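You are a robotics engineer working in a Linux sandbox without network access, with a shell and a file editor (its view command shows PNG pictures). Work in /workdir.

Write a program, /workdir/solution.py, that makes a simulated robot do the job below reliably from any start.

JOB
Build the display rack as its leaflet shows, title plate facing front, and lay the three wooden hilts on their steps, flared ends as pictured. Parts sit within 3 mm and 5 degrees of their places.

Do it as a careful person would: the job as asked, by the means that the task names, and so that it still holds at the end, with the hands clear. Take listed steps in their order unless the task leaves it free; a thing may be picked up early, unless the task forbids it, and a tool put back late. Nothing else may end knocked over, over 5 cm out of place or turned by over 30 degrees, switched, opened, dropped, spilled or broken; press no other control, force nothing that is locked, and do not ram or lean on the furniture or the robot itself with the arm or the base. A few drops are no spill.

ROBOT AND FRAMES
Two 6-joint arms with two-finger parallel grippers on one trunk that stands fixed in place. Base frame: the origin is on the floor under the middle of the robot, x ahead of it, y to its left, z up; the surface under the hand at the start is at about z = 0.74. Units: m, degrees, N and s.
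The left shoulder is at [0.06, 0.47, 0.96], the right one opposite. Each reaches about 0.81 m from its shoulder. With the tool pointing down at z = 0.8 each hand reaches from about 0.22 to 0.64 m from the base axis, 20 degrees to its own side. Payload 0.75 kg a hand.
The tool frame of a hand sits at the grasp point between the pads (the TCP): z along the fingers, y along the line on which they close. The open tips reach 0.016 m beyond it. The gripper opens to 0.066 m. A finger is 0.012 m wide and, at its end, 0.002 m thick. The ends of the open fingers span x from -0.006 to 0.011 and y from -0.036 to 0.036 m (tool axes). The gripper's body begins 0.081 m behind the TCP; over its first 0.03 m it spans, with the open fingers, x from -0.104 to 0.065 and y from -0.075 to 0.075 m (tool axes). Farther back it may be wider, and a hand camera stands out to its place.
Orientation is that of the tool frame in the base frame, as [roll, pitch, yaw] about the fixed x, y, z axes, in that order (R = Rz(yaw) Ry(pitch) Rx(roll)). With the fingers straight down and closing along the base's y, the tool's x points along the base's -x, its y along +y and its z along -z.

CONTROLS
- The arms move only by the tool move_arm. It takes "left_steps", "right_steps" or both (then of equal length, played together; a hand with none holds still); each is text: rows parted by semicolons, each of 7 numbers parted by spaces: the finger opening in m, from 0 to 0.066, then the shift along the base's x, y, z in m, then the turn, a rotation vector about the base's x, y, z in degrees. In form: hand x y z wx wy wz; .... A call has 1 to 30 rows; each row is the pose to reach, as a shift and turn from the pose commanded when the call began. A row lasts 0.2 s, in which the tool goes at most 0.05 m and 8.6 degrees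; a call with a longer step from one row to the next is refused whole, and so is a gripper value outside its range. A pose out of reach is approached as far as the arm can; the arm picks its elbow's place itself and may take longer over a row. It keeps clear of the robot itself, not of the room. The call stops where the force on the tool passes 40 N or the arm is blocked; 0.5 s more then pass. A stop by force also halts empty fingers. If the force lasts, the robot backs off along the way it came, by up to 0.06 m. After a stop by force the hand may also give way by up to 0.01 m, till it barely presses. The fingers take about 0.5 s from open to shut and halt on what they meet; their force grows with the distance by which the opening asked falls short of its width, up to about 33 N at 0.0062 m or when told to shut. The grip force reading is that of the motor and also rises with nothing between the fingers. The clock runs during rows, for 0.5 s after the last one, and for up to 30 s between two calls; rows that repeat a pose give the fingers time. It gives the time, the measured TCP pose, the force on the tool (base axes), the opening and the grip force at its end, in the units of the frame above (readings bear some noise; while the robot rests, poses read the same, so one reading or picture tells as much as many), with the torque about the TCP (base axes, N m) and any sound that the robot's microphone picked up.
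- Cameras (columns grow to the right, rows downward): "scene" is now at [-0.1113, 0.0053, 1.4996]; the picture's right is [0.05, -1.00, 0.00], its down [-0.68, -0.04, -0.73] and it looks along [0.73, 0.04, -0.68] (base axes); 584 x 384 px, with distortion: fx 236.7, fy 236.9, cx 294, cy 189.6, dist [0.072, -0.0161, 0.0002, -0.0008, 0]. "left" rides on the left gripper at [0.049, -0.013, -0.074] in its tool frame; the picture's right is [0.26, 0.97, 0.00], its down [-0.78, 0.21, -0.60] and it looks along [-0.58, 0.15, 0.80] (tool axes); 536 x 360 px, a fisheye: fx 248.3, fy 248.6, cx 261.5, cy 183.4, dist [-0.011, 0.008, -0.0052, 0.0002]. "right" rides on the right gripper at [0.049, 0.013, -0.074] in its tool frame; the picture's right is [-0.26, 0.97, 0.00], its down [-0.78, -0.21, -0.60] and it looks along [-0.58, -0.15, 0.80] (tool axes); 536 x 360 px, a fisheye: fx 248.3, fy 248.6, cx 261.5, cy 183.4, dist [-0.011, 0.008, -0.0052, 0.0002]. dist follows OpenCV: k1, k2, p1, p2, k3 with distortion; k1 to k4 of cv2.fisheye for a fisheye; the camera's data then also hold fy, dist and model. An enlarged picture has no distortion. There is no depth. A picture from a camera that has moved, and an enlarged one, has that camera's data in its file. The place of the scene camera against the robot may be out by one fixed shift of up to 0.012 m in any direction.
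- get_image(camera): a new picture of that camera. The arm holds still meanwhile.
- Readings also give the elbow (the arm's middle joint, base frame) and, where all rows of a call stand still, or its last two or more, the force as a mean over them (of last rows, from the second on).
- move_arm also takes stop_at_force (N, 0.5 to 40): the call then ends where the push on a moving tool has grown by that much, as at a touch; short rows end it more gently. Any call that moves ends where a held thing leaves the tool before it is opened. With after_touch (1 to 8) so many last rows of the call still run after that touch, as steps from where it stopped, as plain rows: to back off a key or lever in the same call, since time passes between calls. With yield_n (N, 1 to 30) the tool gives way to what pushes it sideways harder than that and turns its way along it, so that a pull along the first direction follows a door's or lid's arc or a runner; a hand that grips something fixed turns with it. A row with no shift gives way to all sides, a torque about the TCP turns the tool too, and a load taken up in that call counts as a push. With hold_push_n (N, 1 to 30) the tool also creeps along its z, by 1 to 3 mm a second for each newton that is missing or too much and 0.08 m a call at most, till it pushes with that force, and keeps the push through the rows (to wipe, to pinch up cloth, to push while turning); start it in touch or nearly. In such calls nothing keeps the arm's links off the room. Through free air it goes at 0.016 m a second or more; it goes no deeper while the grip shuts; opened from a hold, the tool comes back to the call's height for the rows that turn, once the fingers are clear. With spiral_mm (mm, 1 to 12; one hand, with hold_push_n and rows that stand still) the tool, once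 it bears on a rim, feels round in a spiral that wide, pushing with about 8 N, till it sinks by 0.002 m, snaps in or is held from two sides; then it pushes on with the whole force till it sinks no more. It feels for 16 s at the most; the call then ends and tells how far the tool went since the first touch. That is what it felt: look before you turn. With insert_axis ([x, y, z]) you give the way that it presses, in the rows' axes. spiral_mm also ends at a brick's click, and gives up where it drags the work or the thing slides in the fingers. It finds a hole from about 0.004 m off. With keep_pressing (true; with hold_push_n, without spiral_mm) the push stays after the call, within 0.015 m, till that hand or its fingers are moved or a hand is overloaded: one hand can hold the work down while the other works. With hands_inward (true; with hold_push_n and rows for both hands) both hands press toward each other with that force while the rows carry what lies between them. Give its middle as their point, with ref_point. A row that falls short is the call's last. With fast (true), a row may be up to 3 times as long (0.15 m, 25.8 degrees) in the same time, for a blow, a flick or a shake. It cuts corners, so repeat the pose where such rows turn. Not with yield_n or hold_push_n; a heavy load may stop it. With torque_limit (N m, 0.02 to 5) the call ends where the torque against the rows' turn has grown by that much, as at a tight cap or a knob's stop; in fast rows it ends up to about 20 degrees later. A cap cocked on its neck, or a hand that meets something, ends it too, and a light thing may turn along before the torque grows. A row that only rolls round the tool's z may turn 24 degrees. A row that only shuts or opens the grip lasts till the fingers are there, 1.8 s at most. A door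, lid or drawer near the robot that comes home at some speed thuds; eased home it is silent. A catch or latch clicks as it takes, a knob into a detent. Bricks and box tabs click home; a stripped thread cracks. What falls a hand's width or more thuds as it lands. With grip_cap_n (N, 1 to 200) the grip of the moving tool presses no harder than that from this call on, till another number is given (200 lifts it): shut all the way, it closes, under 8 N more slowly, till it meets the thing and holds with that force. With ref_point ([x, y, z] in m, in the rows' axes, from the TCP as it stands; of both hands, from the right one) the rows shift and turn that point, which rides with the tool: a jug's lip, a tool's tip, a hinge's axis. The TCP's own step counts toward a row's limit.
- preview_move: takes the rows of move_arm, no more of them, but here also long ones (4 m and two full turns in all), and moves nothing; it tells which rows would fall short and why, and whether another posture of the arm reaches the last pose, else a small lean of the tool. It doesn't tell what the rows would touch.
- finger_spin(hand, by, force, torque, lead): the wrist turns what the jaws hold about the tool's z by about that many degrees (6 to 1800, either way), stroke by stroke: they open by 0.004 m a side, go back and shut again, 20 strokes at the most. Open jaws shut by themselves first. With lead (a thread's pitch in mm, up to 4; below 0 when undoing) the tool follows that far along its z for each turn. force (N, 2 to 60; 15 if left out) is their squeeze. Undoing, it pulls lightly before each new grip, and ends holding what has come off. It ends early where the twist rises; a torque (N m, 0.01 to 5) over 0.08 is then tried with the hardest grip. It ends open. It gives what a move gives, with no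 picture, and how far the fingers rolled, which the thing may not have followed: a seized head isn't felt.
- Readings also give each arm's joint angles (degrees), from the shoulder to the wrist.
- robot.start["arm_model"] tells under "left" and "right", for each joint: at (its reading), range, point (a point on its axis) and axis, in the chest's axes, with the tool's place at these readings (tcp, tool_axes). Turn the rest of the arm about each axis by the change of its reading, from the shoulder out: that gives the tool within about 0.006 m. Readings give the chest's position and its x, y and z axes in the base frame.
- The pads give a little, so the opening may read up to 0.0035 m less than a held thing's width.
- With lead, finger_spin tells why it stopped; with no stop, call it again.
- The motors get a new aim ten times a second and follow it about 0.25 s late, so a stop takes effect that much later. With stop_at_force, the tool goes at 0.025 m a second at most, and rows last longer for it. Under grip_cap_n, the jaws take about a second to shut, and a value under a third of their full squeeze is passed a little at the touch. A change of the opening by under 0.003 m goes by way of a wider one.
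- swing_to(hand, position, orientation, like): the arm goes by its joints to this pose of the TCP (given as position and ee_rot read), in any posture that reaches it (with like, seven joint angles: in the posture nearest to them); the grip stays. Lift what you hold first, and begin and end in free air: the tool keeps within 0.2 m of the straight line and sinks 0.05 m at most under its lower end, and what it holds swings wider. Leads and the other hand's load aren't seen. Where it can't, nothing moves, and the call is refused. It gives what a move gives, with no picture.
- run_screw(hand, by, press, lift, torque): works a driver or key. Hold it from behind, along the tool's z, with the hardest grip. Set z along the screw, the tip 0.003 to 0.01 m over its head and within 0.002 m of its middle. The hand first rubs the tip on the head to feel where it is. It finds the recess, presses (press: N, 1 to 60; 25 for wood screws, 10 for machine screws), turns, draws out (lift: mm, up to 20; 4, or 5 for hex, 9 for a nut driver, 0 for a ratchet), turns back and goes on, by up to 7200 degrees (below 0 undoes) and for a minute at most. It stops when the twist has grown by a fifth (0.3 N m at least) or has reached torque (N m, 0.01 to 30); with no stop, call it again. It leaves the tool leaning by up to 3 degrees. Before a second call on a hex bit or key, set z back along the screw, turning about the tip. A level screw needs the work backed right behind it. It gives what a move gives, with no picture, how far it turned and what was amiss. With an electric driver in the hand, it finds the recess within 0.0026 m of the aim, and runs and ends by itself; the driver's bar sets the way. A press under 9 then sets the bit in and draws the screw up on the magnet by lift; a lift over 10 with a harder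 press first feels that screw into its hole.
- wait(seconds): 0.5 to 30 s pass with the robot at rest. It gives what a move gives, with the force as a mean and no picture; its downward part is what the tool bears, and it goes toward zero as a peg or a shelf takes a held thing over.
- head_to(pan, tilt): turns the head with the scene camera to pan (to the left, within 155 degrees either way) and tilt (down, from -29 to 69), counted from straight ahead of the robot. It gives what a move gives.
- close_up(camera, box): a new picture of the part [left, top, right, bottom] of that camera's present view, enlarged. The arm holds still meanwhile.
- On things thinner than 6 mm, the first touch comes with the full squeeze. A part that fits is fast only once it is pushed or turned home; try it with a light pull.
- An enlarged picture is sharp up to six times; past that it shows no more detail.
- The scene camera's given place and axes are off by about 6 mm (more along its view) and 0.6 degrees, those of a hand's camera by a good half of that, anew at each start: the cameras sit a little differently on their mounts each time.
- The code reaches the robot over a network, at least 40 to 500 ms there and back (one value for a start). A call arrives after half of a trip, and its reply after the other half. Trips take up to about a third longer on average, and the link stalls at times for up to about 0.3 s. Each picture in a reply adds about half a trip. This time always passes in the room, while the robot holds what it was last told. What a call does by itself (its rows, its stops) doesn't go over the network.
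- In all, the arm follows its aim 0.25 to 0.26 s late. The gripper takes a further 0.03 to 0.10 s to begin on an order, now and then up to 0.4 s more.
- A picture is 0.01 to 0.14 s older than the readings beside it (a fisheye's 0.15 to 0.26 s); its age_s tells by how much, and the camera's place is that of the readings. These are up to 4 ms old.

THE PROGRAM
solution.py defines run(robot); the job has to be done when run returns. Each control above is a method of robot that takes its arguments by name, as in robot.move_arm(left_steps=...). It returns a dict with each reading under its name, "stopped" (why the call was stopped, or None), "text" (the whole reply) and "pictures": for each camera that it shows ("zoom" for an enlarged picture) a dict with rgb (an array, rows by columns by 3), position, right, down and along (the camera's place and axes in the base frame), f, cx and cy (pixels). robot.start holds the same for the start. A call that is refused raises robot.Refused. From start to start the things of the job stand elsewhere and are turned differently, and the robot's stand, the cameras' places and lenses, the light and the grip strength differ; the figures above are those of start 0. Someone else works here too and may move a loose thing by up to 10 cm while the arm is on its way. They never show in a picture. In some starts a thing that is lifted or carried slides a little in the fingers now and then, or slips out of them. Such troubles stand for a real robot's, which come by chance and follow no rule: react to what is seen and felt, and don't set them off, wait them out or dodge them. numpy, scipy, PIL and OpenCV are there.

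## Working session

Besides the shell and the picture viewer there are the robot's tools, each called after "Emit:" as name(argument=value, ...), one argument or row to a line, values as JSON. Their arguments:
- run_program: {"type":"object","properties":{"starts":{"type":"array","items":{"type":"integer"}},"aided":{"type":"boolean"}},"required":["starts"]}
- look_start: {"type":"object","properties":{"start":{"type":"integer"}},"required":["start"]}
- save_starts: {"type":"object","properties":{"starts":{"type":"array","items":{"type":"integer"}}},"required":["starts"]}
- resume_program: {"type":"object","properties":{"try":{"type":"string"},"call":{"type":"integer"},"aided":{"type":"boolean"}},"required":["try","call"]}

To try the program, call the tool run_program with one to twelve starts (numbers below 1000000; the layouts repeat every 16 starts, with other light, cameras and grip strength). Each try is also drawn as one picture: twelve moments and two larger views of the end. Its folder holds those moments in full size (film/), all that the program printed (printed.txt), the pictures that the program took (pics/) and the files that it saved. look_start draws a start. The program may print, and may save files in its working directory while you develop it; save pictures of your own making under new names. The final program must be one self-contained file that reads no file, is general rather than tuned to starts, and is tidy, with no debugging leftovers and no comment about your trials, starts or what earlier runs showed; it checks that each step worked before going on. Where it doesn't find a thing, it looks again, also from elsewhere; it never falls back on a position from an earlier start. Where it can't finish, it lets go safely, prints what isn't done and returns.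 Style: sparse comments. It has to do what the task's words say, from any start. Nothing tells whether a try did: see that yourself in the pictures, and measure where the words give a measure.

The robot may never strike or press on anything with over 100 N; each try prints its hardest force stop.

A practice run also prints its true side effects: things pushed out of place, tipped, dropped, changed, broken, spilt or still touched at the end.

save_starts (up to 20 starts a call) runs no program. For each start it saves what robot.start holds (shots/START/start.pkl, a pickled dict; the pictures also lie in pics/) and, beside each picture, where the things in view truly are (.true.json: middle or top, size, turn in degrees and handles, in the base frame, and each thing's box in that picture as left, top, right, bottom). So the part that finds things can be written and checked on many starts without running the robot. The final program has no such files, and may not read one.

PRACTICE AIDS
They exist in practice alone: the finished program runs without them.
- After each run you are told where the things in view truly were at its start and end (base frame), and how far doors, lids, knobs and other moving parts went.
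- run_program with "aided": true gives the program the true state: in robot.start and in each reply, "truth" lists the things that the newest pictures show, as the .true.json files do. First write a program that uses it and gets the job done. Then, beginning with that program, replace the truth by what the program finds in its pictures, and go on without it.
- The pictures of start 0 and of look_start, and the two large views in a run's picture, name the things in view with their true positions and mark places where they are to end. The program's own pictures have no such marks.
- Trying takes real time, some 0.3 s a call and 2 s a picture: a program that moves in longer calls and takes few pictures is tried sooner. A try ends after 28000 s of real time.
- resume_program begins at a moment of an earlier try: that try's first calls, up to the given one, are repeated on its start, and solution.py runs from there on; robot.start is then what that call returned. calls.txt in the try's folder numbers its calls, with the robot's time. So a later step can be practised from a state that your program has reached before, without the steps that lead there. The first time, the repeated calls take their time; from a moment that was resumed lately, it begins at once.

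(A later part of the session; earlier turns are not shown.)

Emit:
run_program(
  starts=[51,52,56,58,61,62,59,71],
)

```text
start 51: the program ran to its end; ended at 1719 s after 899 calls; force stops 0; side effects: none; picture: runs/029_start51/film.png
truly, at the start (base frame, m): stepped upright middle [0.613, 0.225, 0.805], turned -90.0 degrees; stepped upright middle [0.613, 0.295, 0.805], turned -90.0 degrees; oak tie rail middle [0.639, -0.389, 0.759], turned 86.0 degrees; locking peg middle [0.363, 0.264, 0.77], turned -114.0 degrees; locking peg middle [0.411, 0.304, 0.782], turned -64.0 degrees; hilt saddle middle [0.582, 0.415, 0.767], turned 4.0 degrees; hilt saddle middle [0.473, 0.476, 0.748], turned 135.0 degrees; hilt saddle middle [0.391, 0.115, 0.767], turned 129.0 degrees; hilt saddle middle [0.694, 0.371, 0.767], turned -55.0 degrees; hilt saddle middle [0.459, 0.292, 0.768], turned -152.0 degrees; hilt saddle middle [0.584, 0.33, 0.767], turned 81.0 degrees; brass title plate middle [0.403, 0.01, 0.767], turned -90.0 degrees; cream wooden hilt middle [0.508, -0.3, 0.774], turned -90.0 degrees; red wooden hilt middle [0.583, -0.3, 0.774], turned -90.0 degrees; brown wooden hilt middle [0.433, -0.3, 0.774], turned -90.0 degrees; walnut plinth middle [0.555, 0.01, 0.761], turned -90.0 degrees
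truly, at the end (base frame, m): stepped upright middle [0.568, 0.08, 0.808], turned -90.0 degrees; stepped upright middle [0.567, -0.06, 0.808], turned -90.0 degrees; oak tie rail middle [0.614, 0.01, 0.817], turned 90.0 degrees; locking peg middle [0.614, -0.081, 0.834], turned 62.0 degrees; locking peg middle [0.614, 0.101, 0.834], turned 163.0 degrees; hilt saddle middle [0.517, -0.059, 0.805], turned -90.0 degrees; hilt saddle middle [0.618, -0.06, 0.865], turned -90.0 degrees; hilt saddle middle [0.567, -0.06, 0.835], turned 90.0 degrees; hilt saddle middle [0.568, 0.081, 0.835], turned -90.0 degrees; hilt saddle middle [0.618, 0.08, 0.865], turned -90.0 degrees; hilt saddle middle [0.518, 0.081, 0.805], turned 90.0 degrees; brass title plate middle [0.472, 0.01, 0.778], turned -90.0 degrees; cream wooden hilt middle [0.518, 0.011, 0.826], turned -90.0 degrees; red wooden hilt middle [0.568, 0.011, 0.856], turned -90.0 degrees; brown wooden hilt middle [0.618, 0.011, 0.886], turned -90.0 degrees
right peg: the peg wasn't caught
The rack is built.
R upR: H s 1/1 | L upR: s s 1/2 | rail: s 1/1 1/1 N | R peg: H T PUT SEARCH H s 2/2 | L peg: 1/1 | R3: H H H s 1/1 | R2: 1/1 | R1: H s 1/1 | L3: 1/1 | L2: s 1/1 | L1: 1/1 | title plate: s 1/1 | cream hilt: 0/0 0/0 | red hilt: 0/0 | brown hilt: 0/0
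calls 899 sim 1708 real 4437 cpu 707

start 52: the program ran to its end; ended at 1781 s after 827 calls; force stops 0; side effects: none; picture: runs/029_start52/film.png
truly, at the start (base frame, m): stepped upright middle [0.513, 0.175, 0.805], turned -90.0 degrees; stepped upright middle [0.513, 0.245, 0.805], turned -90.0 degrees; oak tie rail middle [0.568, -0.345, 0.769], turned -90.0 degrees; locking peg middle [0.325, 0.379, 0.782], turned 43.0 degrees; locking peg middle [0.632, 0.33, 0.782], turned 30.0 degrees; hilt saddle middle [0.484, 0.364, 0.767], turned -87.0 degrees; hilt saddle middle [0.634, 0.274, 0.767], turned 172.0 degrees; hilt saddle middle [0.403, 0.326, 0.768], turned 27.0 degrees; hilt saddle middle [0.361, 0.298, 0.767], turned -5.0 degrees; hilt saddle middle [0.562, 0.357, 0.767], turned 73.0 degrees; hilt saddle middle [0.285, 0.043, 0.767], turned 178.0 degrees; brass title plate middle [0.303, -0.04, 0.767], turned -90.0 degrees; cream wooden hilt middle [0.408, -0.35, 0.774], turned -90.0 degrees; red wooden hilt middle [0.483, -0.35, 0.774], turned -90.0 degrees; brown wooden hilt middle [0.333, -0.35, 0.774], turned -90.0 degrees; walnut plinth middle [0.455, -0.04, 0.761], turned -90.0 degrees
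truly, at the end (base frame, m): stepped upright middle [0.469, 0.03, 0.808], turned -90.0 degrees; stepped upright middle [0.469, -0.11, 0.808], turned -90.0 degrees; oak tie rail middle [0.516, -0.04, 0.817], turned -90.0 degrees; locking peg middle [0.516, -0.131, 0.834], turned -136.0 degrees; locking peg middle [0.516, 0.051, 0.834], turned -99.0 degrees; hilt saddle middle [0.469, -0.11, 0.835], turned -90.0 degrees; hilt saddle middle [0.419, 0.03, 0.805], turned -90.0 degrees; hilt saddle middle [0.519, 0.031, 0.865], turned 90.0 degrees; hilt saddle middle [0.469, 0.03, 0.835], turned -90.0 degrees; hilt saddle middle [0.419, -0.11, 0.805], turned 90.0 degrees; hilt saddle middle [0.519, -0.11, 0.865], turned -90.0 degrees; brass title plate middle [0.373, -0.04, 0.778], turned -90.0 degrees; cream wooden hilt middle [0.419, -0.039, 0.826], turned -90.0 degrees; red wooden hilt middle [0.469, -0.04, 0.856], turned -90.0 degrees; brown wooden hilt middle [0.519, -0.039, 0.886], turned -90.0 degrees
The rack is built.
R upR: H s 1/1 | L upR: s 1/1 | rail: s 1/1 s s 1/1 N N | R peg: H s s s 1/1 | L peg: s 1/1 | R3: 1/1 | R2: H s 1/1 | R1: PUT SEARCH H 1/1 | L3: s 1/1 | L2: 1/1 | L1: s 1/1 | title plate: s s 1/1 | cream hilt: 0/0 | red hilt: 0/0 | brown hilt: 0/0
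calls 827 sim 1768 real 4383 cpu 626

start 56: the program ran to its end; ended at 1886 s after 872 calls; force stops 0; side effects: none; picture: runs/029_start56/film.png
truly, at the start (base frame, m): stepped upright middle [0.513, 0.275, 0.805], turned -90.0 degrees; stepped upright middle [0.513, 0.345, 0.805], turned -90.0 degrees; oak tie rail middle [0.568, -0.245, 0.769], turned -90.0 degrees; locking peg middle [0.353, 0.385, 0.782], turned 81.0 degrees; locking peg middle [0.259, 0.285, 0.77], turned -48.0 degrees; hilt saddle middle [0.361, 0.303, 0.767], turned -89.0 degrees; hilt saddle middle [0.371, 0.445, 0.767], turned 85.0 degrees; hilt saddle middle [0.287, 0.459, 0.767], turned -29.0 degrees; hilt saddle middle [0.324, 0.183, 0.767], turned 86.0 degrees; hilt saddle middle [0.665, 0.331, 0.767], turned -14.0 degrees; hilt saddle middle [0.501, 0.389, 0.767], turned 175.0 degrees; brass title plate middle [0.303, 0.06, 0.767], turned -90.0 degrees; cream wooden hilt middle [0.408, -0.25, 0.774], turned -90.0 degrees; red wooden hilt middle [0.483, -0.25, 0.774], turned -90.0 degrees; brown wooden hilt middle [0.333, -0.25, 0.774], turned -90.0 degrees; walnut plinth middle [0.455, 0.06, 0.761], turned -90.0 degrees
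truly, at the end (base frame, m): stepped upright middle [0.468, -0.01, 0.808], turned -90.0 degrees; stepped upright middle [0.468, 0.13, 0.808], turned -90.0 degrees; oak tie rail middle [0.515, 0.06, 0.817], turned -90.0 degrees; locking peg middle [0.515, -0.031, 0.834], turned 125.0 degrees; locking peg middle [0.515, 0.151, 0.834], turned -149.0 degrees; hilt saddle middle [0.518, 0.13, 0.865], turned 90.0 degrees; hilt saddle middle [0.518, -0.01, 0.865], turned -90.0 degrees; hilt saddle middle [0.418, -0.01, 0.805], turned 90.0 degrees; hilt saddle middle [0.468, 0.131, 0.835], turned 90.0 degrees; hilt saddle middle [0.418, 0.131, 0.805], turned 90.0 degrees; hilt saddle middle [0.468, -0.01, 0.835], turned 90.0 degrees; brass title plate middle [0.372, 0.06, 0.778], turned -90.0 degrees; cream wooden hilt middle [0.418, 0.06, 0.826], turned -90.0 degrees; red wooden hilt middle [0.468, 0.061, 0.856], turned -90.0 degrees; brown wooden hilt middle [0.518, 0.058, 0.886], turned -90.0 degrees
right peg: the peg wasn't caught
The rack is built.
R upR: 1/1 | L upR: s 1/1 | rail: s s 1/1 s 1/1 N | R peg: moved H T PUT SEARCH H 1/1 | L peg: SEARCH moved H H s 1/1 | R3: s 1/1 | R2: s 1/1 | R1: s 1/1 | L3: 1/1 | L2: s 1/1 | L1: H H s 1/1 | title plate: s 1/1 | cream hilt: 0/0 | red hilt: 0/0 | brown hilt: 0/0
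calls 872 sim 1873 real 4984 cpu 883

start 58: the program ran to its end; ended at 1490 s after 748 calls; force stops 0; side effects: none; picture: runs/029_start58/film.png
truly, at the start (base frame, m): stepped upright middle [0.513, 0.225, 0.805], turned -90.0 degrees; stepped upright middle [0.513, 0.295, 0.805], turned -90.0 degrees; oak tie rail middle [0.628, -0.357, 0.759], turned -56.0 degrees; locking peg middle [0.341, 0.237, 0.782], turned 10.0 degrees; locking peg middle [0.604, 0.396, 0.782], turned 126.0 degrees; hilt saddle middle [0.282, 0.139, 0.767], turned 39.0 degrees; hilt saddle middle [0.425, 0.456, 0.755], turned 110.0 degrees; hilt saddle middle [0.282, 0.429, 0.767], turned 21.0 degrees; hilt saddle middle [0.439, 0.378, 0.767], turned 16.0 degrees; hilt saddle middle [0.3, 0.194, 0.768], turned 157.0 degrees; hilt saddle middle [0.283, 0.28, 0.768], turned -33.0 degrees; brass title plate middle [0.303, 0.01, 0.767], turned -90.0 degrees; cream wooden hilt middle [0.408, -0.3, 0.774], turned -90.0 degrees; red wooden hilt middle [0.483, -0.3, 0.774], turned -90.0 degrees; brown wooden hilt middle [0.333, -0.3, 0.774], turned -90.0 degrees; walnut plinth middle [0.455, 0.01, 0.761], turned -90.0 degrees
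truly, at the end (base frame, m): stepped upright middle [0.468, 0.08, 0.808], turned -90.0 degrees; stepped upright middle [0.468, -0.06, 0.808], turned -90.0 degrees; oak tie rail middle [0.515, 0.009, 0.817], turned 90.0 degrees; locking peg middle [0.515, -0.081, 0.834], turned 40.0 degrees; locking peg middle [0.515, 0.1, 0.834], turned -9.0 degrees; hilt saddle middle [0.418, 0.081, 0.805], turned -90.0 degrees; hilt saddle middle [0.518, 0.081, 0.865], turned -90.0 degrees; hilt saddle middle [0.518, -0.06, 0.865], turned 90.0 degrees; hilt saddle middle [0.468, 0.081, 0.835], turned 90.0 degrees; hilt saddle middle [0.468, -0.059, 0.835], turned 90.0 degrees; hilt saddle middle [0.418, -0.06, 0.805], turned 90.0 degrees; brass title plate middle [0.372, 0.01, 0.778], turned -90.0 degrees; cream wooden hilt middle [0.418, 0.011, 0.826], turned -90.0 degrees; red wooden hilt middle [0.468, 0.01, 0.856], turned -90.0 degrees; brown wooden hilt middle [0.518, 0.011, 0.886], turned -90.0 degrees
The rack is built.
R upR: 1/1 | L upR: s 1/1 | rail: 1/1 1/1 N | R peg: 1/1 | L peg: s s 2/2 | R3: H s 1/1 | R2: H 1/1 | R1: 1/1 | L3: 1/1 | L2: 1/1 | L1: moved 1/1 | title plate: s 1/1 | cream hilt: 0/0 | red hilt: 0/0 | brown hilt: 0/0
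calls 748 sim 1472 real 3877 cpu 590

start 61: the program ran to its end; ended at 1474 s after 216 calls; force stops 0; side effects: none; picture: runs/029_start61/film.png
truly, at the start (base frame, m): stepped upright middle [0.513, 0.225, 0.805], turned -90.0 degrees; stepped upright middle [0.513, 0.295, 0.805], turned -90.0 degrees; oak tie rail middle [0.649, -0.274, 0.759], turned 3.0 degrees; locking peg middle [0.524, 0.412, 0.782], turned -177.0 degrees; locking peg middle [0.371, 0.436, 0.77], turned 19.0 degrees; hilt saddle middle [0.326, 0.416, 0.767], turned 152.0 degrees; hilt saddle middle [0.261, 0.418, 0.755], turned 171.0 degrees; hilt saddle middle [0.477, 0.338, 0.767], turned 71.0 degrees; hilt saddle middle [0.377, 0.319, 0.767], turned -94.0 degrees; hilt saddle middle [0.474, 0.445, 0.756], turned -38.0 degrees; hilt saddle middle [0.639, 0.347, 0.767], turned -10.0 degrees; brass title plate middle [0.303, 0.01, 0.767], turned -90.0 degrees; cream wooden hilt middle [0.408, -0.3, 0.774], turned -90.0 degrees; red wooden hilt middle [0.483, -0.3, 0.774], turned -90.0 degrees; brown wooden hilt middle [0.333, -0.3, 0.774], turned -90.0 degrees; walnut plinth middle [0.456, 0.01, 0.761], turned -90.0 degrees
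truly, at the end (base frame, m): stepped upright middle [0.469, -0.061, 0.808], turned -90.0 degrees; stepped upright middle [0.515, 0.346, 0.788], turned -39.0 degrees; oak tie rail middle [0.649, -0.274, 0.759], turned 3.0 degrees; locking peg middle [0.524, 0.412, 0.782], turned -177.0 degrees; locking peg middle [0.371, 0.436, 0.77], turned 19.0 degrees; hilt saddle middle [0.326, 0.416, 0.767], turned 152.0 degrees; hilt saddle middle [0.261, 0.418, 0.755], turned 171.0 degrees; hilt saddle middle [0.474, 0.343, 0.769], turned 96.0 degrees; hilt saddle middle [0.377, 0.319, 0.767], turned -94.0 degrees; hilt saddle middle [0.474, 0.445, 0.756], turned -38.0 degrees; hilt saddle middle [0.639, 0.347, 0.767], turned -10.0 degrees; brass title plate middle [0.303, 0.01, 0.767], turned -90.0 degrees; cream wooden hilt middle [0.408, -0.3, 0.774], turned -90.0 degrees; red wooden hilt middle [0.483, -0.3, 0.774], turned -90.0 degrees; brown wooden hilt middle [0.333, -0.3, 0.774], turned -90.0 degrees; display rack leaflet middle [0.7, 0.0, 0.885], turned -90.0 degrees
left upright: the upright slipped out
left upright: no hand gets at the upright
left upright: no upright is to be found
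left upright: no hand gets at the upright
R upR: s 1/1 | L upR: T SEARCH moved SNATCH T SEARCH T SEARCH SNATCH T FAILED
calls 216 sim 1474 real 3721 cpu 1440

start 62: the program ran to its end; ended at 3069 s after 1125 calls; force stops 0; side effects: none; picture: runs/029_start62/film.png
truly, at the start (base frame, m): stepped upright middle [0.513, 0.175, 0.805], turned -90.0 degrees; stepped upright middle [0.513, 0.245, 0.805], turned -90.0 degrees; oak tie rail middle [0.657, -0.338, 0.759], turned 18.0 degrees; locking peg middle [0.629, 0.228, 0.782], turned -59.0 degrees; locking peg middle [0.401, 0.264, 0.782], turned 12.0 degrees; hilt saddle middle [0.302, 0.115, 0.767], turned 137.0 degrees; hilt saddle middle [0.446, 0.21, 0.767], turned -83.0 degrees; hilt saddle middle [0.328, 0.339, 0.767], turned 101.0 degrees; hilt saddle middle [0.629, 0.334, 0.767], turned -22.0 degrees; hilt saddle middle [0.476, 0.406, 0.756], turned 180.0 degrees; hilt saddle middle [0.355, 0.397, 0.755], turned -88.0 degrees; brass title plate middle [0.303, -0.04, 0.767], turned -90.0 degrees; cream wooden hilt middle [0.408, -0.35, 0.774], turned -90.0 degrees; red wooden hilt middle [0.483, -0.35, 0.774], turned -90.0 degrees; brown wooden hilt middle [0.333, -0.35, 0.774], turned -90.0 degrees; walnut plinth middle [0.455, -0.04, 0.761], turned -90.0 degrees
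truly, at the end (base frame, m): stepped upright middle [0.468, 0.03, 0.808], turned -90.0 degrees; stepped upright middle [0.469, -0.109, 0.808], turned -90.0 degrees; oak tie rail middle [0.516, -0.039, 0.817], turned 90.0 degrees; locking peg middle [0.516, -0.13, 0.834], turned -99.0 degrees; locking peg middle [0.515, 0.052, 0.834], turned -95.0 degrees; hilt saddle middle [0.518, -0.109, 0.865], turned 90.0 degrees; hilt saddle middle [0.419, -0.11, 0.805], turned 90.0 degrees; hilt saddle middle [0.469, -0.109, 0.835], turned 90.0 degrees; hilt saddle middle [0.468, 0.03, 0.835], turned -90.0 degrees; hilt saddle middle [0.519, 0.031, 0.865], turned 90.0 degrees; hilt saddle middle [0.419, 0.03, 0.805], turned 90.0 degrees; brass title plate middle [0.372, -0.04, 0.778], turned -90.0 degrees; cream wooden hilt middle [0.419, -0.04, 0.826], turned -90.0 degrees; red wooden hilt middle [0.469, -0.041, 0.856], turned -90.0 degrees; brown wooden hilt middle [0.518, -0.041, 0.886], turned -90.0 degrees
right peg: the peg wasn't caught
right peg: the peg wasn't caught
left peg: no peg is to be found
left peg: no peg is to be found
The rack is built.
R upR: H s 1/1 | L upR: s 1/2 | rail: 1/1 s s 1/1 N N | R peg: H T H T PUT SEARCH H 1/2 | L peg: SEARCH T SEARCH moved SEARCH T SEARCH H H s s 2/2 | R3: s 1/1 | R2: H 1/1 | R1: H 1/1 | L3: moved s 1/1 | L2: s 2/2 | L1: SEARCH 1/1 | title plate: s s 2/2 | cream hilt: 0/0 | red hilt: 0/0 | brown hilt: 0/0 0/0
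calls 1125 sim 3056 real 8058 cpu 3044

start 59: the program ran to its end; ended at 1561 s after 838 calls; force stops 0; side effects: none; picture: runs/029_start59/film.png
truly, at the start (base frame, m): stepped upright middle [0.563, 0.275, 0.805], turned -90.0 degrees; stepped upright middle [0.563, 0.345, 0.805], turned -90.0 degrees; oak tie rail middle [0.646, -0.314, 0.759], turned 63.0 degrees; locking peg middle [0.493, 0.238, 0.782], turned 94.0 degrees; locking peg middle [0.577, 0.473, 0.782], turned -121.0 degrees; hilt saddle middle [0.532, 0.438, 0.767], turned -88.0 degrees; hilt saddle middle [0.443, 0.533, 0.748], turned 71.0 degrees; hilt saddle middle [0.465, 0.453, 0.767], turned -15.0 degrees; hilt saddle middle [0.68, 0.443, 0.767], turned 35.0 degrees; hilt saddle middle [0.355, 0.447, 0.767], turned 55.0 degrees; hilt saddle middle [0.687, 0.316, 0.767], turned 18.0 degrees; brass title plate middle [0.353, 0.06, 0.767], turned -90.0 degrees; cream wooden hilt middle [0.458, -0.25, 0.774], turned -90.0 degrees; red wooden hilt middle [0.533, -0.25, 0.774], turned -90.0 degrees; brown wooden hilt middle [0.383, -0.25, 0.774], turned -90.0 degrees; walnut plinth middle [0.505, 0.06, 0.761], turned -90.0 degrees
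truly, at the end (base frame, m): stepped upright middle [0.518, -0.01, 0.808], turned -90.0 degrees; stepped upright middle [0.518, 0.13, 0.808], turned -90.0 degrees; oak tie rail middle [0.565, 0.059, 0.817], turned 90.0 degrees; locking peg middle [0.565, -0.032, 0.834], turned -12.0 degrees; locking peg middle [0.565, 0.15, 0.834], turned 83.0 degrees; hilt saddle middle [0.518, 0.13, 0.835], turned 90.0 degrees; hilt saddle middle [0.468, 0.13, 0.805], turned 90.0 degrees; hilt saddle middle [0.518, -0.01, 0.835], turned -90.0 degrees; hilt saddle middle [0.568, 0.13, 0.865], turned -90.0 degrees; hilt saddle middle [0.468, -0.01, 0.805], turned -90.0 degrees; hilt saddle middle [0.568, -0.009, 0.865], turned 90.0 degrees; brass title plate middle [0.422, 0.06, 0.778], turned -90.0 degrees; cream wooden hilt middle [0.468, 0.06, 0.826], turned -90.0 degrees; red wooden hilt middle [0.518, 0.06, 0.856], turned -90.0 degrees; brown wooden hilt middle [0.568, 0.061, 0.886], turned -90.0 degrees
right peg: the peg wasn't caught
right peg: the peg wasn't caught
The rack is built.
R upR: 1/1 | L upR: s 1/1 | rail: 1/1 s 1/1 N | R peg: H T H T PUT SEARCH H 1/1 | L peg: 1/2 | R3: 1/1 | R2: s s s 2/2 | R1: s 1/1 | L3: 1/1 | L2: 1/1 | L1: H H 1/1 | title plate: s 1/1 | cream hilt: 0/0 | red hilt: 0/0 | brown hilt: 0/0
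calls 838 sim 1549 real 4210 cpu 703

start 71: the program ran to its end; ended at 1756 s after 757 calls; force stops 0; side effects: none; picture: runs/029_start71/film.png
truly, at the start (base frame, m): stepped upright middle [0.513, 0.175, 0.805], turned -90.0 degrees; stepped upright middle [0.513, 0.245, 0.805], turned -90.0 degrees; oak tie rail middle [0.568, -0.345, 0.769], turned -90.0 degrees; locking peg middle [0.614, 0.225, 0.782], turned 99.0 degrees; locking peg middle [0.395, 0.152, 0.782], turned -22.0 degrees; hilt saddle middle [0.431, 0.418, 0.748], turned 64.0 degrees; hilt saddle middle [0.281, 0.197, 0.767], turned -51.0 degrees; hilt saddle middle [0.328, 0.143, 0.768], turned -9.0 degrees; hilt saddle middle [0.335, 0.337, 0.767], turned 88.0 degrees; hilt saddle middle [0.638, 0.295, 0.767], turned 95.0 degrees; hilt saddle middle [0.657, 0.219, 0.767], turned 31.0 degrees; brass title plate middle [0.303, -0.04, 0.767], turned -90.0 degrees; cream wooden hilt middle [0.408, -0.35, 0.774], turned -90.0 degrees; red wooden hilt middle [0.483, -0.35, 0.774], turned -90.0 degrees; brown wooden hilt middle [0.333, -0.35, 0.774], turned -90.0 degrees; walnut plinth middle [0.455, -0.04, 0.761], turned -90.0 degrees
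truly, at the end (base frame, m): stepped upright middle [0.469, 0.031, 0.808], turned -90.0 degrees; stepped upright middle [0.469, -0.109, 0.808], turned -90.0 degrees; oak tie rail middle [0.516, -0.04, 0.817], turned -90.0 degrees; locking peg middle [0.515, 0.051, 0.834], turned -7.0 degrees; locking peg middle [0.516, -0.131, 0.834], turned -10.0 degrees; hilt saddle middle [0.469, -0.109, 0.835], turned -90.0 degrees; hilt saddle middle [0.519, 0.031, 0.865], turned 90.0 degrees; hilt saddle middle [0.519, -0.109, 0.865], turned -90.0 degrees; hilt saddle middle [0.419, -0.109, 0.805], turned 90.0 degrees; hilt saddle middle [0.469, 0.031, 0.835], turned 90.0 degrees; hilt saddle middle [0.419, 0.031, 0.805], turned 90.0 degrees; brass title plate middle [0.372, -0.04, 0.778], turned -90.0 degrees; cream wooden hilt middle [0.419, -0.041, 0.826], turned -90.0 degrees; red wooden hilt middle [0.469, -0.04, 0.856], turned -90.0 degrees; brown wooden hilt middle [0.519, -0.041, 0.886], turned -90.0 degrees
The rack is built.
R upR: H s 1/1 | L upR: 1/1 | rail: s 1/1 s s s 1/1 N | R peg: s s 2/2 | L peg: s 1/1 | R3: 1/1 | R2: H s 1/1 | R1: H s 1/1 | L3: 1/1 | L2: 1/1 | L1: SEARCH s 1/1 | title plate: 1/1 | cream hilt: 0/0 | red hilt: 0/0 | brown hilt: 0/0
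calls 757 sim 1733 real 4141 cpu 573
```

```bash
cd /workdir && cat tmp/tr.sh; W=260 tmp/tr.sh 029_start61 'left upright' 'zzzz' | head -120
```

```text
#!/bin/bash
# tr.sh RUN FROM TO : compact trace
sed -n "/$2/,/${3:-ZZZZ}/p" runs/$1/trace.txt | sed -E 's/ plan \[[^]]*\]//; s/ F \[.*//; s/\[ +/[/g; s/ +/ /g; s/-0\. /0 /g; s/-0\.\]/0]/g; s/([0-9])\. /\1 /g; s/([0-9])\.\]/\1]/g; s/ +\]/]/g' | { if [ -z "$H" ]; then sed -E 's/ \| host [^|S]*//g'; else cat; fi; } | cut -c1-${W:-170}
 close_on 32 left upright tilt 45 az 0 camz -1.0 at [-14 0 24] w 19 centre [57.8 215.1 53.7]
 closed 36 width 18.2 off [0.81 -0.42 -0.31 0.25 0.03 -0.31]
 look 39 l q0.74/752 cam [0.4 -1 -0.1] | upright m0.76 0.76/237 [-1.2 0.3 -0.3 -0.3 0.2 0.2]
-- state 39 right upright t=129
 set_in 39 right upright left tilt 45 az 0 camz -1.0 [65 64 44 -47 59 -92]
 look 43 l q0.74/700 0.84/375 0.72/727 cam [1.1 -2 -0.3] | upright m0.78 0.76/237 0.87/29 0.78/237 [0.2 -0.1 -0.2 -0.1 0.1 -0.2]
 look 48 l q0.77/612 0.83/432 0.74/774 cam [0.3 -0.2 0.2] | upright m0.82 0.81/237 0.88/62 0.82/296 [0 0.2 0.1 0.2 0 0.2]
 inch 49 h 4.5->4.3 aim [0.4 0.7 0] err [0.4 -0.3 0] rot [0.3 0 0]
 inch 50 h 2.0->5.1 aim [0.1 0.2 0] err [0.3 -2 0] rot [-0.2 -0.2 0]
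 PUSH 51 h -4.5->0.3 aim [0 0 0] err [0.6 -1.2 0] rot [-0.2 -0.5 -0.1]
 STIR 52 h -5.1 err [-0.2 0.2 0]
 look 57 l q0.74/597 0.82/501 0.70/709 cam [0 -0.1 0] | upright m0.77 0.78/238 0.79/69 0.75/254 [0.2 -0.2 -0.3 0.3 1.1 0.2]
 home 57 True [0.34 -0.77 0.43 0.76 0.29 0.13] w 18.2
 look 63 l q0.74/640 0.82/466 0.71/855 cam [-0.1 -0.3 -0.3] | upright m0.80 0.87/155 0.82/53 0.77/355 [0.1 0.7 -0.4 -1 -0.2 -0.1]
 result [0.63 -0.67 0.04 -0.21 0.05 0.03] merit 0.80
===== left upright 63
-- state 63 left upright t=169
 look 66 l q0.77/632 cam [1 -0.6 0.5] | upright m0.86 0.86/169 [-0.2 0.1 0.1 -0.1 -0.1 -0.2]
 look 68 l q0.71/702 cam [-0.7 0.6 1.2] | upright m0.77 0.77/212 [0.1 0.1 -0.2 0 0 0]
 close_on 68 left upright tilt 15 az -0 camz -0.6 at [8 0 37] w 19 centre [58 285.3 53.3]
 closed 72 width 18.2 off [0.7 -0.1 -0.1 -0.14 -0.04 0.15]
 TROUBLE 74 the upright slipped out [65.7, 0.0]
 search 75 left upright
 hunt 18.6s []
 hunt 127.5s []
 look 84 l q0.67/771 cam [1.9 0 -0.4]
 hunt 30.2s []
 look 87 l q0.60/677 cam [1.4 -0.3 -1.2]
 hunt 41.9s []
 look 90 l q0.71/594 cam [2 0.3 0]
 hunt 11.8s []
 look 93 l q0.54/333 cam [-0.3 -0.7 0]
 hunt 13.9s []
 look 97 l q0.64/810 cam [0.8 -1.4 0.1]
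 hunt 13.5s []
 look 99 l q0.71/417 cam [0 -0.4 -0.3]
 hunt 19.8s []
 look 101 l q0.74/815 cam [0.3 0.7 -0.4]
 hunt 18.4s []
 look 103 l q0.67/470 cam [-0.3 0.9 0.5]
 hunt 6.9s []
 look 105 l q0.71/486 cam [0.8 0.4 -0.2]
 hunt 19.8s []
 look 108 r q0.78/798 cam [0.5 -1.3 -0.8]
 hunt 10.0s []
 look 112 r q0.73/676 cam [1.5 1.6 -0.2]
 hunt 15.0s [('upright', 0.64, [179, 26, 65], 25)]
-- state 112 left upright t=527
 look 114 r q0.61/651 cam [1.1 0.1 0.2] | upright m0.31 0.31/94 [0.3 -2.3 4.7 -1 -1 1]
 hunt 24.0s [('upright', 0.64, [199, -13, 18], 81)]
 NOT AS EXPECTED 0.35831656930004024
-- state 114 left upright t=548
 snatch None
 TROUBLE 114 no hand gets at the upright [32.9, 65.8]
 search 114 left upright
 hunt 17.7s []
 hunt 145.3s []
 look 124 l q0.71/421 cam [-0.1 -0.3 0.3]
 hunt 11.4s []
 look 128 r q0.74/695 cam [1.3 0 -0.2]
 hunt 18.1s []
 look 132 l q0.64/789 cam [0.9 -1.5 -0.5]
 hunt 19.6s []
 look 136 r q0.75/785 cam [1.6 -0.1 -0.2]
 hunt 28.3s []
 look 141 l q0.61/678 cam [0.3 0.4 -0.7]
 hunt 41.1s []
 look 146 r q0.73/793 cam [1.1 -0.1 -1]
 hunt 35.6s []
 look 150 l q0.68/773 cam [0.8 0 -0.5]
 hunt 34.0s []
 look 153 r q0.71/677 cam [0.8 -1.5 -0.3]
 hunt 27.0s []
 look 156 l q0.70/497 cam [0.9 0.3 -0.2]
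 hunt 18.0s []
 look 159 r q0.72/648 cam [0.5 0.3 0.6]
 hunt 16.4s []
 look 163 l q0.53/330 cam [-1.2 -1 -0.5]
 hunt 12.8s []
 look 166 l q0.73/818 cam [0.2 0.9 -0.2]
 hunt 14.2s []
 look 170 r q0.73/357 cam [-0.2 0.9 0.1]
 hunt 22.3s []
 look 173 r q0.71/472 cam [0.1 -1.7 -0.8]
 hunt 10.8s []
 look 176 l q0.71/605 cam [1.1 0.9 -0.1]
 hunt 11.8s []
 look 179 r q0.69/527 cam [0.1 -1.3 0.9]
 hunt 17.0s []
 look 182 l q0.67/466 cam [-0.5 1 0.3]
 hunt 7.0s []
 look 185 r q0.64/511 cam [-0.7 -0.8 2]
 hunt 12.0s []
 TROUBLE 185 no upright is to be found [65.8, 65.8]
 search 185 left upright
 hunt 20.4s []
 hunt 161.8s []
 look 194 l q0.72/424 cam [-0.1 -0.4 0.1]
 hunt 26.0s []
 look 198 r q0.73/678 cam [1.9 -0.4 0.5]
 hunt 24.4s []
 look 202 l q0.64/799 cam [0.7 -1.6 -0.5]
 hunt 19.7s []
 look 206 r q0.75/797 cam [1.3 -0.8 0]
 hunt 29.1s []
 look 211 l q0.59/676 cam [0.2 0.3 -0.6]
 hunt 62.2s []
 look 216 r q0.73/798 cam [0.7 -0.3 -0.7]
 hunt 45.7s [('upright', 0.58, [164, -139, 56], 15)]
-- state 216 left upright t=1474
 snatch None
 TROUBLE 216 no hand gets at the upright [65.8, 65.8]
```

View /workdir/runs/029_start61/film.png

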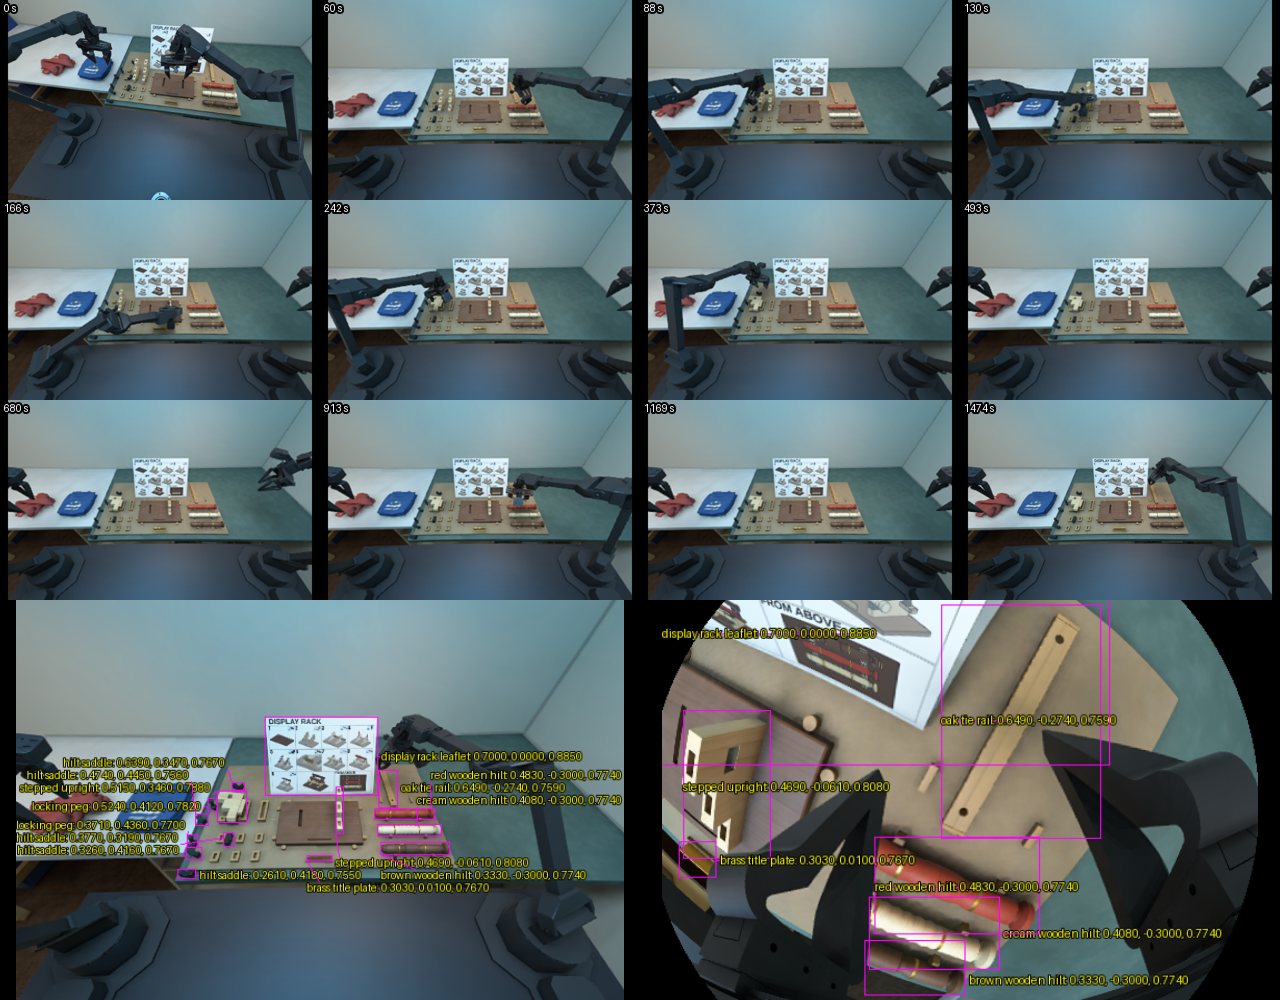

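```bash
cd /workdir && ls runs/029_start61 | head -80 | tr '\n' ' '; ls runs/029_start61/pics | grep png | tr '\n' ' ' | cut -c1-2500; sed -n 68,80p runs/029_start61/calls.txt | cut -c1-250; cat src/g_find.py
```

```text
calls.txt end.pkl film film.png log.pkl o_0014.jpg o_0016.jpg o_0019.jpg o_0022.jpg o_0024.jpg o_0027.jpg o_0030.jpg o_0032.jpg o_0039.jpg o_0043.jpg o_0048.jpg o_0057.jpg o_0063.jpg o_0066.jpg o_0068.jpg o_0084.jpg o_0087.jpg o_0090.jpg o_0093.jpg o_0097.jpg o_0099.jpg o_0101.jpg o_0103.jpg o_0105.jpg o_0108.jpg o_0112.jpg o_0114.jpg o_0124.jpg o_0128.jpg o_0132.jpg o_0136.jpg o_0141.jpg o_0146.jpg o_0150.jpg o_0153.jpg o_0156.jpg o_0159.jpg o_0163.jpg o_0166.jpg o_0170.jpg o_0173.jpg o_0176.jpg o_0179.jpg o_0182.jpg o_0185.jpg o_0194.jpg o_0198.jpg o_0202.jpg o_0206.jpg o_0211.jpg o_0216.jpg pics printed.txt solution.py states.pkl trace.txt 000_left.png 000_right.png 000_scene.png 007_scene.png 008_zoom.png 009_zoom.png 010_zoom.png 011_zoom.png 012_zoom.png 013_zoom.png 016_right.png 019_right.png 023_right.png 027_left.png 031_left.png 035_left.png 040_left.png 042_left.png 051_left.png 053_zoom.png 054_zoom.png 055_left.png 059_zoom.png 060_zoom.png 061_left.png 070_zoom.png 071_zoom.png 072_left.png 077_zoom.png 078_zoom.png 079_left.png 083_left.png 085_left.png 096_zoom.png 097_zoom.png 098_zoom.png 099_zoom.png 100_zoom.png 101_zoom.png 104_left.png 108_left.png 112_left.png 116_left.png 121_left.png 124_left.png 127_left.png 130_left.png 132_left.png 136_right.png 141_right.png 143_right.png 147_zoom.png 148_zoom.png 149_zoom.png 150_zoom.png 151_zoom.png 152_zoom.png 155_left.png 159_right.png 164_left.png 169_right.png 175_left.png 181_right.png 186_left.png 190_right.png 193_left.png 197_right.png 201_left.png 205_left.png 209_right.png 213_right.png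 216_left.png 219_right.png 223_left.png 226_right.png 228_zoom.png 229_zoom.png 230_zoom.png 231_zoom.png 232_zoom.png 233_zoom.png 236_left.png 240_right.png 245_left.png 249_right.png 255_left.png 260_right.png 
68 188.8 s get_image
69 191.2 s move_arm
70 192.2 s move_arm
71 193.5 s move_arm
72 194.9 s move_arm
73 196.6 s move_arm
74 198.5 s move_arm
75 199.9 s move_arm
76 204.9 s move_arm
77 205.3 s close_up
78 205.9 s close_up
79 206.4 s close_up
80 206.9 s close_up


# ---------------------------------------------------------------- finding parts

class Overhead(View):
    """What one eye saw of a rectangle of the table, redrawn as if it looked straight down."""

    def __init__(self, views, low, high, pitch):
        self.eye, self.pitch = views[0].frame.world[:3, 3], pitch
        x, y = np.meshgrid(np.arange(low[0], high[0], pitch), np.arange(high[1], low[1], -pitch))
        P = np.dstack([x, y, 0 * x])
        rgb, seen = np.zeros(P.shape, np.float32), np.zeros(x.shape, np.uint8)
        for view in views:
            uv = view.project(P)
            here = view.inside(uv, 2)
            blur = round(0.3 * pitch * view.f[0] / self.eye[2], 1)
            rgb[here], seen[here] = lookup(view.smooth(blur * (blur > 0.5)), uv[here]), 1
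        super().__init__(dict(rgb=rgb, f=self.eye[2] / pitch, cx=(self.eye[0] - low[0]) / pitch,
                              cy=(high[1] - self.eye[1]) / pitch), Frame(pose(self.eye, np.diag([1.0, -1, -1]))))
        self.ground, self.seen = P, cv2.erode(seen, np.ones((5, 5), np.uint8))

    def showing(self, things):
        """A mask that leaves out what these things cover."""
        P = self.ground[1::3, 1::3]
        covered = hidden(self.eye, P.reshape(-1, 3), things).reshape(P.shape[:2]).astype(np.uint8)
        covered = cv2.resize(covered, tuple(self.size), interpolation=cv2.INTER_NEAREST)
        return 1 - cv2.dilate(covered, np.ones((3, 3), np.uint8))

    def prepare(self, likeness):
        """Edge strength near each pixel for 16 directions, first of either sign and then darker inside."""
        self.alike = cv2.dilate(likeness.astype(np.float32), np.ones((5, 5), np.uint8)) * self.seen
        level = np.log(self.image + 12)
        gx, gy = (cv2.Sobel(level, cv2.CV_32F, i, 1 - i, scale=1 / 8) for i in (1, 0))
        xx, xy, yy = ((a * b).mean(-1) for a, b in ((gx, gx), (gx, gy), (gy, gy)))
        maps = np.zeros((2, 16) + self.seen.shape, np.float32)
        for k in range(16):
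            c, s = np.float32([np.cos(k * np.pi / 8), np.sin(k * np.pi / 8)])
            along = c * c * xx + 2 * c * s * xy + s * s * yy
            edge = along / (along + 5 * (xx + yy - along) + 0.04 ** 2) * self.alike
            for signed, e in enumerate((edge, edge * ((c * gx + s * gy).sum(-1) > 0))):
                maps[signed, k] = cv2.GaussianBlur(e, (0, 0), 0.9)
        self.maps = maps.ravel()
        return self

    def scores(self, shape, T, reach, spacing):
        """How well the edges of a shape fit at each shift of up to so many pixels."""
        thing = Frame(T, shape=shape)
        m = Marks(self, thing, [thing], spacing)
        steps, (w, h) = np.arange(-reach, reach + 1), self.size
        if len(m) < 8:
            return np.zeros((len(steps), len(steps)))
        turn = np.rint(np.arctan2(m.normal[:, 1], m.normal[:, 0]) * 8 / np.pi).astype(int) % 16
        index = (turn + 16 * (m.sign != 0)) * w * h + np.rint(m.uv).astype(int) @ [1, w]
        found = self.maps.take(index[:, None] + (steps[:, None] * w + steps).ravel(), mode="clip")
        return (m.weight @ found / (m.weight.sum() + 2)).reshape(len(steps), -1)

    def proposals(self, kind, poses, spots, reach):
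        """Scores and poses of the best fits round each spot, the best first."""
        out, n = [], int(reach / self.pitch) + 1
        for spot in spots:
            u, v = np.rint(self.project(spot)).astype(int)
            if self.alike[max(v - n, 0):v + n, max(u - n, 0):u + n].sum() * self.pitch ** 2 < 0.3 * kind.radius ** 2:
                continue
            starts = [shifted(T, spot) for T in poses]
            all_scores = np.array([self.scores(kind.shape, T, n, kind.radius / self.pitch / 4) for T in starts])
            for _ in range(6):
                k, i, j = np.unravel_index(all_scores.argmax(), all_scores.shape)
                scale = self.pitch * (1 - apply(starts[k], kind.centre)[2] / self.eye[2])
                out.append((all_scores[k, i, j], shifted(starts[k], np.array([j - n, n - i, 0]) * scale)))
                all_scores[:, max(i - 3, 0):i + 4, max(j - 3, 0):j + 4] = 0
        return sorted(out, key=lambda p: -p[0])


def grid(low, high, step):
    x, y = (np.linspace(a, b, 1 + max(1, int(np.ceil((b - a) / step)))) for a, b in zip(low[:2], high[:2]))
    return np.array([(a, b, 0) for a in (x[1:] + x[:-1]) / 2 for b in (y[1:] + y[:-1]) / 2])


FLAT, TUMBLED, FALLEN = spread([2, 2, 0.4], [0.4, 0.4, 5]), spread(5, 7), spread([3, 7, 3], 4)
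AREA = np.array([[-0.27, -0.56], [0.33, 0.54]])


class Part(Frame):
    def __init__(self, kind, T, sigma):
        super().__init__(T, None, kind.shape, kind.name)
        self.kind, self.placed, self.merit, self.misses = kind, False, 0.0, []
        self.loosen(sigma)

    @property
    def centre(self):
        return apply(self.world, self.kind.centre)

    def near(self, other, distance):
        return np.linalg.norm(self.centre - other.centre) < distance

    def loosen(self, sigma):
        """A prior about the part's middle, in the kit's axes."""
        return self.expect(carried(sigma, shifted(self.world, -self.centre)))

    def repeats(self, T):
        """A cost for trying a grasp that is like one that failed."""
        return 3 * sum(gap(T, M)[1] < 25 for M in self.misses)

    def rate(self, fit):
        """The merit, from 0 to 1, tells how well the edges and the colour bear the pose out."""
        marks, self.merit = [m for m in fit.marks if m.thing is self], 0.0
        if marks:
            quality, count = fit.quality(self)
            whole = sum(len(Marks(m.view, self, [self])) for m in marks)
            alike = np.concatenate([np.maximum(*(self.kind.likeness(m.colours(2 * s * MM), m.view.mat) for s in SIDES))
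                                    for m in marks])
            self.merit = quality * min(1, 2.5 * count / max(whole, 1), 2.0 * alike.mean(), count / 25)
        return self.merit


class Bench:
    """What is known of the things on the table, in the kit's frame."""

    def __init__(self, robot):
        self.robot, self.kinds = robot, sorts()
        self.mat, self.room = Frame(shape=mat_shape()), Frame(shape=room_shape())
        self.plinth = Frame(shape=plinth_shape())
        self.plinth.play = spread([0.4, 0.4, 0.02], [0.01, 0.01, 0.1])
        self.parts, self.refuted, self.head, self.whole = [], [], None, None

    @property
    def things(self):
        return [self.mat, self.plinth] + self.parts

    @property
    def blockers(self):
        return self.things + [self.room]

    def obstacles(self, without=(), more=()):
        return Obstacles(solids_of([(t.world, t.shape) for t in self.blockers if t not in without] + list(more)))

    def loose(self, kind):
        return [p for p in self.parts if p.kind is kind and not p.placed]

    def missing(self, kind):
        return kind.count - sum(p.kind is kind for p in self.parts)

    def forget(self, parts):
        """Drops parts that may have been imagined. It takes a better fit to believe in them again."""
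        self.parts = [p for p in self.parts if p not in parts]
        self.refuted += parts

    def balance(self, views):
        """Notes the mat's colour in views from one eye."""
        P = grid((-0.17, -0.42), (0.29, 0.41), 0.02) + EZ * MM
        P = P[~hidden(views[0].frame.world[:3, 3], P, self.blockers + views[0].bystanders)]
        seen = np.vstack([lookup(v.image, uv)[v.inside(uv)] for v in views for uv in [v.project(P)]])
        for view in views:
            view.mat = np.median(seen if len(seen) > 10 else view.image.reshape(-1, 3), axis=0)

    def zooms(self, view, P):
        """Enlarged pictures from the head that cover these points."""
        uv = view.project(P)
        uv = uv[view.inside(uv)]
        tile, low, high = view.size * 0.58 * view.f[0] / view.size[0], uv.min(0), uv.max(0)
        counts = np.maximum(np.ceil(((high - low) / tile - 0.1) / 0.9), 1).astype(int)
        last = np.clip(high - tile, 0, view.size - tile)
        corners = map(np.array, itertools.product(*map(np.linspace, np.minimum(low, last), last, counts)))
        corners = [c for c in corners if ((uv >= c) & (uv < c + tile)).all(1).sum() > 3]
        boxes = [np.r_[c, c + tile].astype(int).tolist() for c in corners]
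        return [View(self.robot.close_up(camera="scene", box=box)["pictures"]["zoom"], view.frame) for box in boxes]

    def close_up(self, point, bystanders):
        """The sharpest picture from the head round this point."""
        reply = self.robot.close_up(camera="scene", box=self.whole.box(point))
        view = View(reply["pictures"]["zoom"], self.head.expect(spread(0.5, 0.04)))
        view.bystanders = bystanders
        return view

    def find_kit(self):
        """Fixes the kit's frame. Returns the pose of the robot's base in it."""
        kit = Shape(0)
        kit.rows, kit.solids = self.mat.shape.rows[:8] + self.plinth.shape.rows, self.plinth.shape.solids
        kit = Kind("kit", 1, kit, None, [], [], [])
        for pan, tilt in ((0, 47), (0, 40), (15, 52), (-15, 52)):
            self.robot.head_to(pan=pan, tilt=tilt)
            picture = self.robot.get_image(camera="scene")["pictures"]["scene"]
            guess = shifted(camera_pose(picture), [-0.5, 0, -0.752])
            self.head = Frame(guess)
            self.whole = View(picture, self.head)
            plan = Overhead([self.whole], (-0.55, -0.75), (0.6, 0.75), 0.004)
            plan.prepare(plan.seen)
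            poses = [at(0, 0, 0, yaw) for yaw in np.arange(-12, 13, 2)]
            for _, T in plan.proposals(kit, poses, grid((-0.21, -0.21), (0.21, 0.21), 0.14), 0.072)[:8]:
                self.head.T = inv(T) @ guess
                placing = carried(spread([4, 4, 2], [0.2, 0.2, 1.5]), self.head.T)
                self.head.expect(np.diag(spread(6, 0.6) ** 2) + placing)
                if Fit([self.whole], self.things, self.things, [self.head]).search().refine().quality()[0] > 0.42:
                    return self.head.T @ inv(camera_pose(picture))
        raise Trouble("the plinth is nowhere to be seen")

    def photograph(self, bystanders):
        views = self.zooms(self.whole, grid(*AREA, 0.04))
        for view in views:
            view.bystanders = bystanders
        self.head.expect(4 * self.head.cov + np.diag(spread(0.5, 0.05) ** 2))
        Fit(views, self.things, self.blockers, [self.head]).search(2).refine()
        self.balance(views)
        return views

    def supported(self, kind, T, eye):
        """The pose moved along the line of sight onto the plinth, the mat or the table."""
        centre = apply(T, kind.centre)
        for level, thing in ((PLINTH_TOP, self.plinth), (0.0, self.mat), (TABLE, None)):
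            move = (centre - eye) * level * MM / (centre[2] - eye[2])
            under = (centre + move) * [1, 1, 0] + EZ * (level - 1) * MM
            if thing is None or thing.shape.solids[0].distance(under) < 0:
                return shifted(T, move)

    def examine(self, kind, T, views, sigma):
        part = Part(kind, T, sigma)
        part.rate(Fit(views, [part], self.blockers + [part], [part]).search(2, 400).refine((2.0, 0.9)))
        if part.merit > 0.45:
            afloat = self.obstacles().clearance([(part.world, part.shape)])
            part.merit -= 0.02 * max(afloat / MM - 3, 0)
        return part

    def overlaps(self, part):
        others = Obstacles(solids_of((p.world, p.shape) for p in self.parts + [self.plinth]))
        twin = any(p.near(part, 12 * MM) for p in self.parts)
        return twin or others.clearance([(part.world, part.shape)], 0.0) < -3 * MM

    def candidates(self, kind, views, area, downs, sigma):
        """Fitted guesses at parts of this kind in the area that lie with one of these sides down."""
        border = kind.radius + 0.06
        plan = Overhead(views, area[0] - border, area[1] + border, kind.pitch)
        known = [p for p in self.parts if p.kind.colour == kind.colour] + views[0].bystanders
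        plan.prepare(kind.likeness(plan.image, views[0].mat) * plan.showing(known))
        step = np.clip(0.16 * plan.eye[2], 0.05, 0.12)
        proposals = plan.proposals(kind, kind.rests(downs), grid(*area, step), step / 2)
        found, tried, most = [], [], 14 + 5 * self.missing(kind)
        for score, T in proposals:
            T = self.supported(kind, T, plan.eye)
            centre = apply(T, kind.centre)
            rivals = sum(np.linalg.norm(centre - c) < 0.6 * kind.radius for c in tried)
            if score > max(0.22, 0.55 * proposals[0][0]) and rivals < 3 + len(downs) // 3 and len(tried) < most:
                tried.append(centre)
                found.append(self.examine(kind, T, views, sigma))
        return found

    def hunt(self, kinds, views, area=AREA, thorough=False, enough=0.6):
        """Adds the missing parts of these kinds, and those that could be taken for them, that the views show."""
        kinds = [k for k in self.kinds if any(k.colour == other.colour for other in kinds)]
        self.adopt([self.examine(k, T, views, spread([1, 1, 0.4], [0.4, 0.4, 1]))
                    for k in kinds if self.missing(k) for T in k.homes], max(enough, 0.6))
        found = []
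        for kind in filter(self.missing, kinds):
            found += self.candidates(kind, views, area, kind.downs if thorough else kind.downs[:2], FLAT)
        self.adopt(found, max(enough, 0.7) if thorough else enough)
        for kind in filter(self.missing, kinds) if thorough else ():
            found += self.candidates(kind, views, area, kind.downs + kind.leanings(), TUMBLED)
        self.adopt(found, enough)

    def adopt(self, found, enough):
        for part in sorted(found, key=lambda p: -p.merit):
            doubted = sum(p.kind is part.kind and p.near(part, 15 * MM) for p in self.refuted)
            if part.merit > enough + 0.1 * doubted and self.missing(part.kind) and not self.overlaps(part):
                self.parts.append(part)
```

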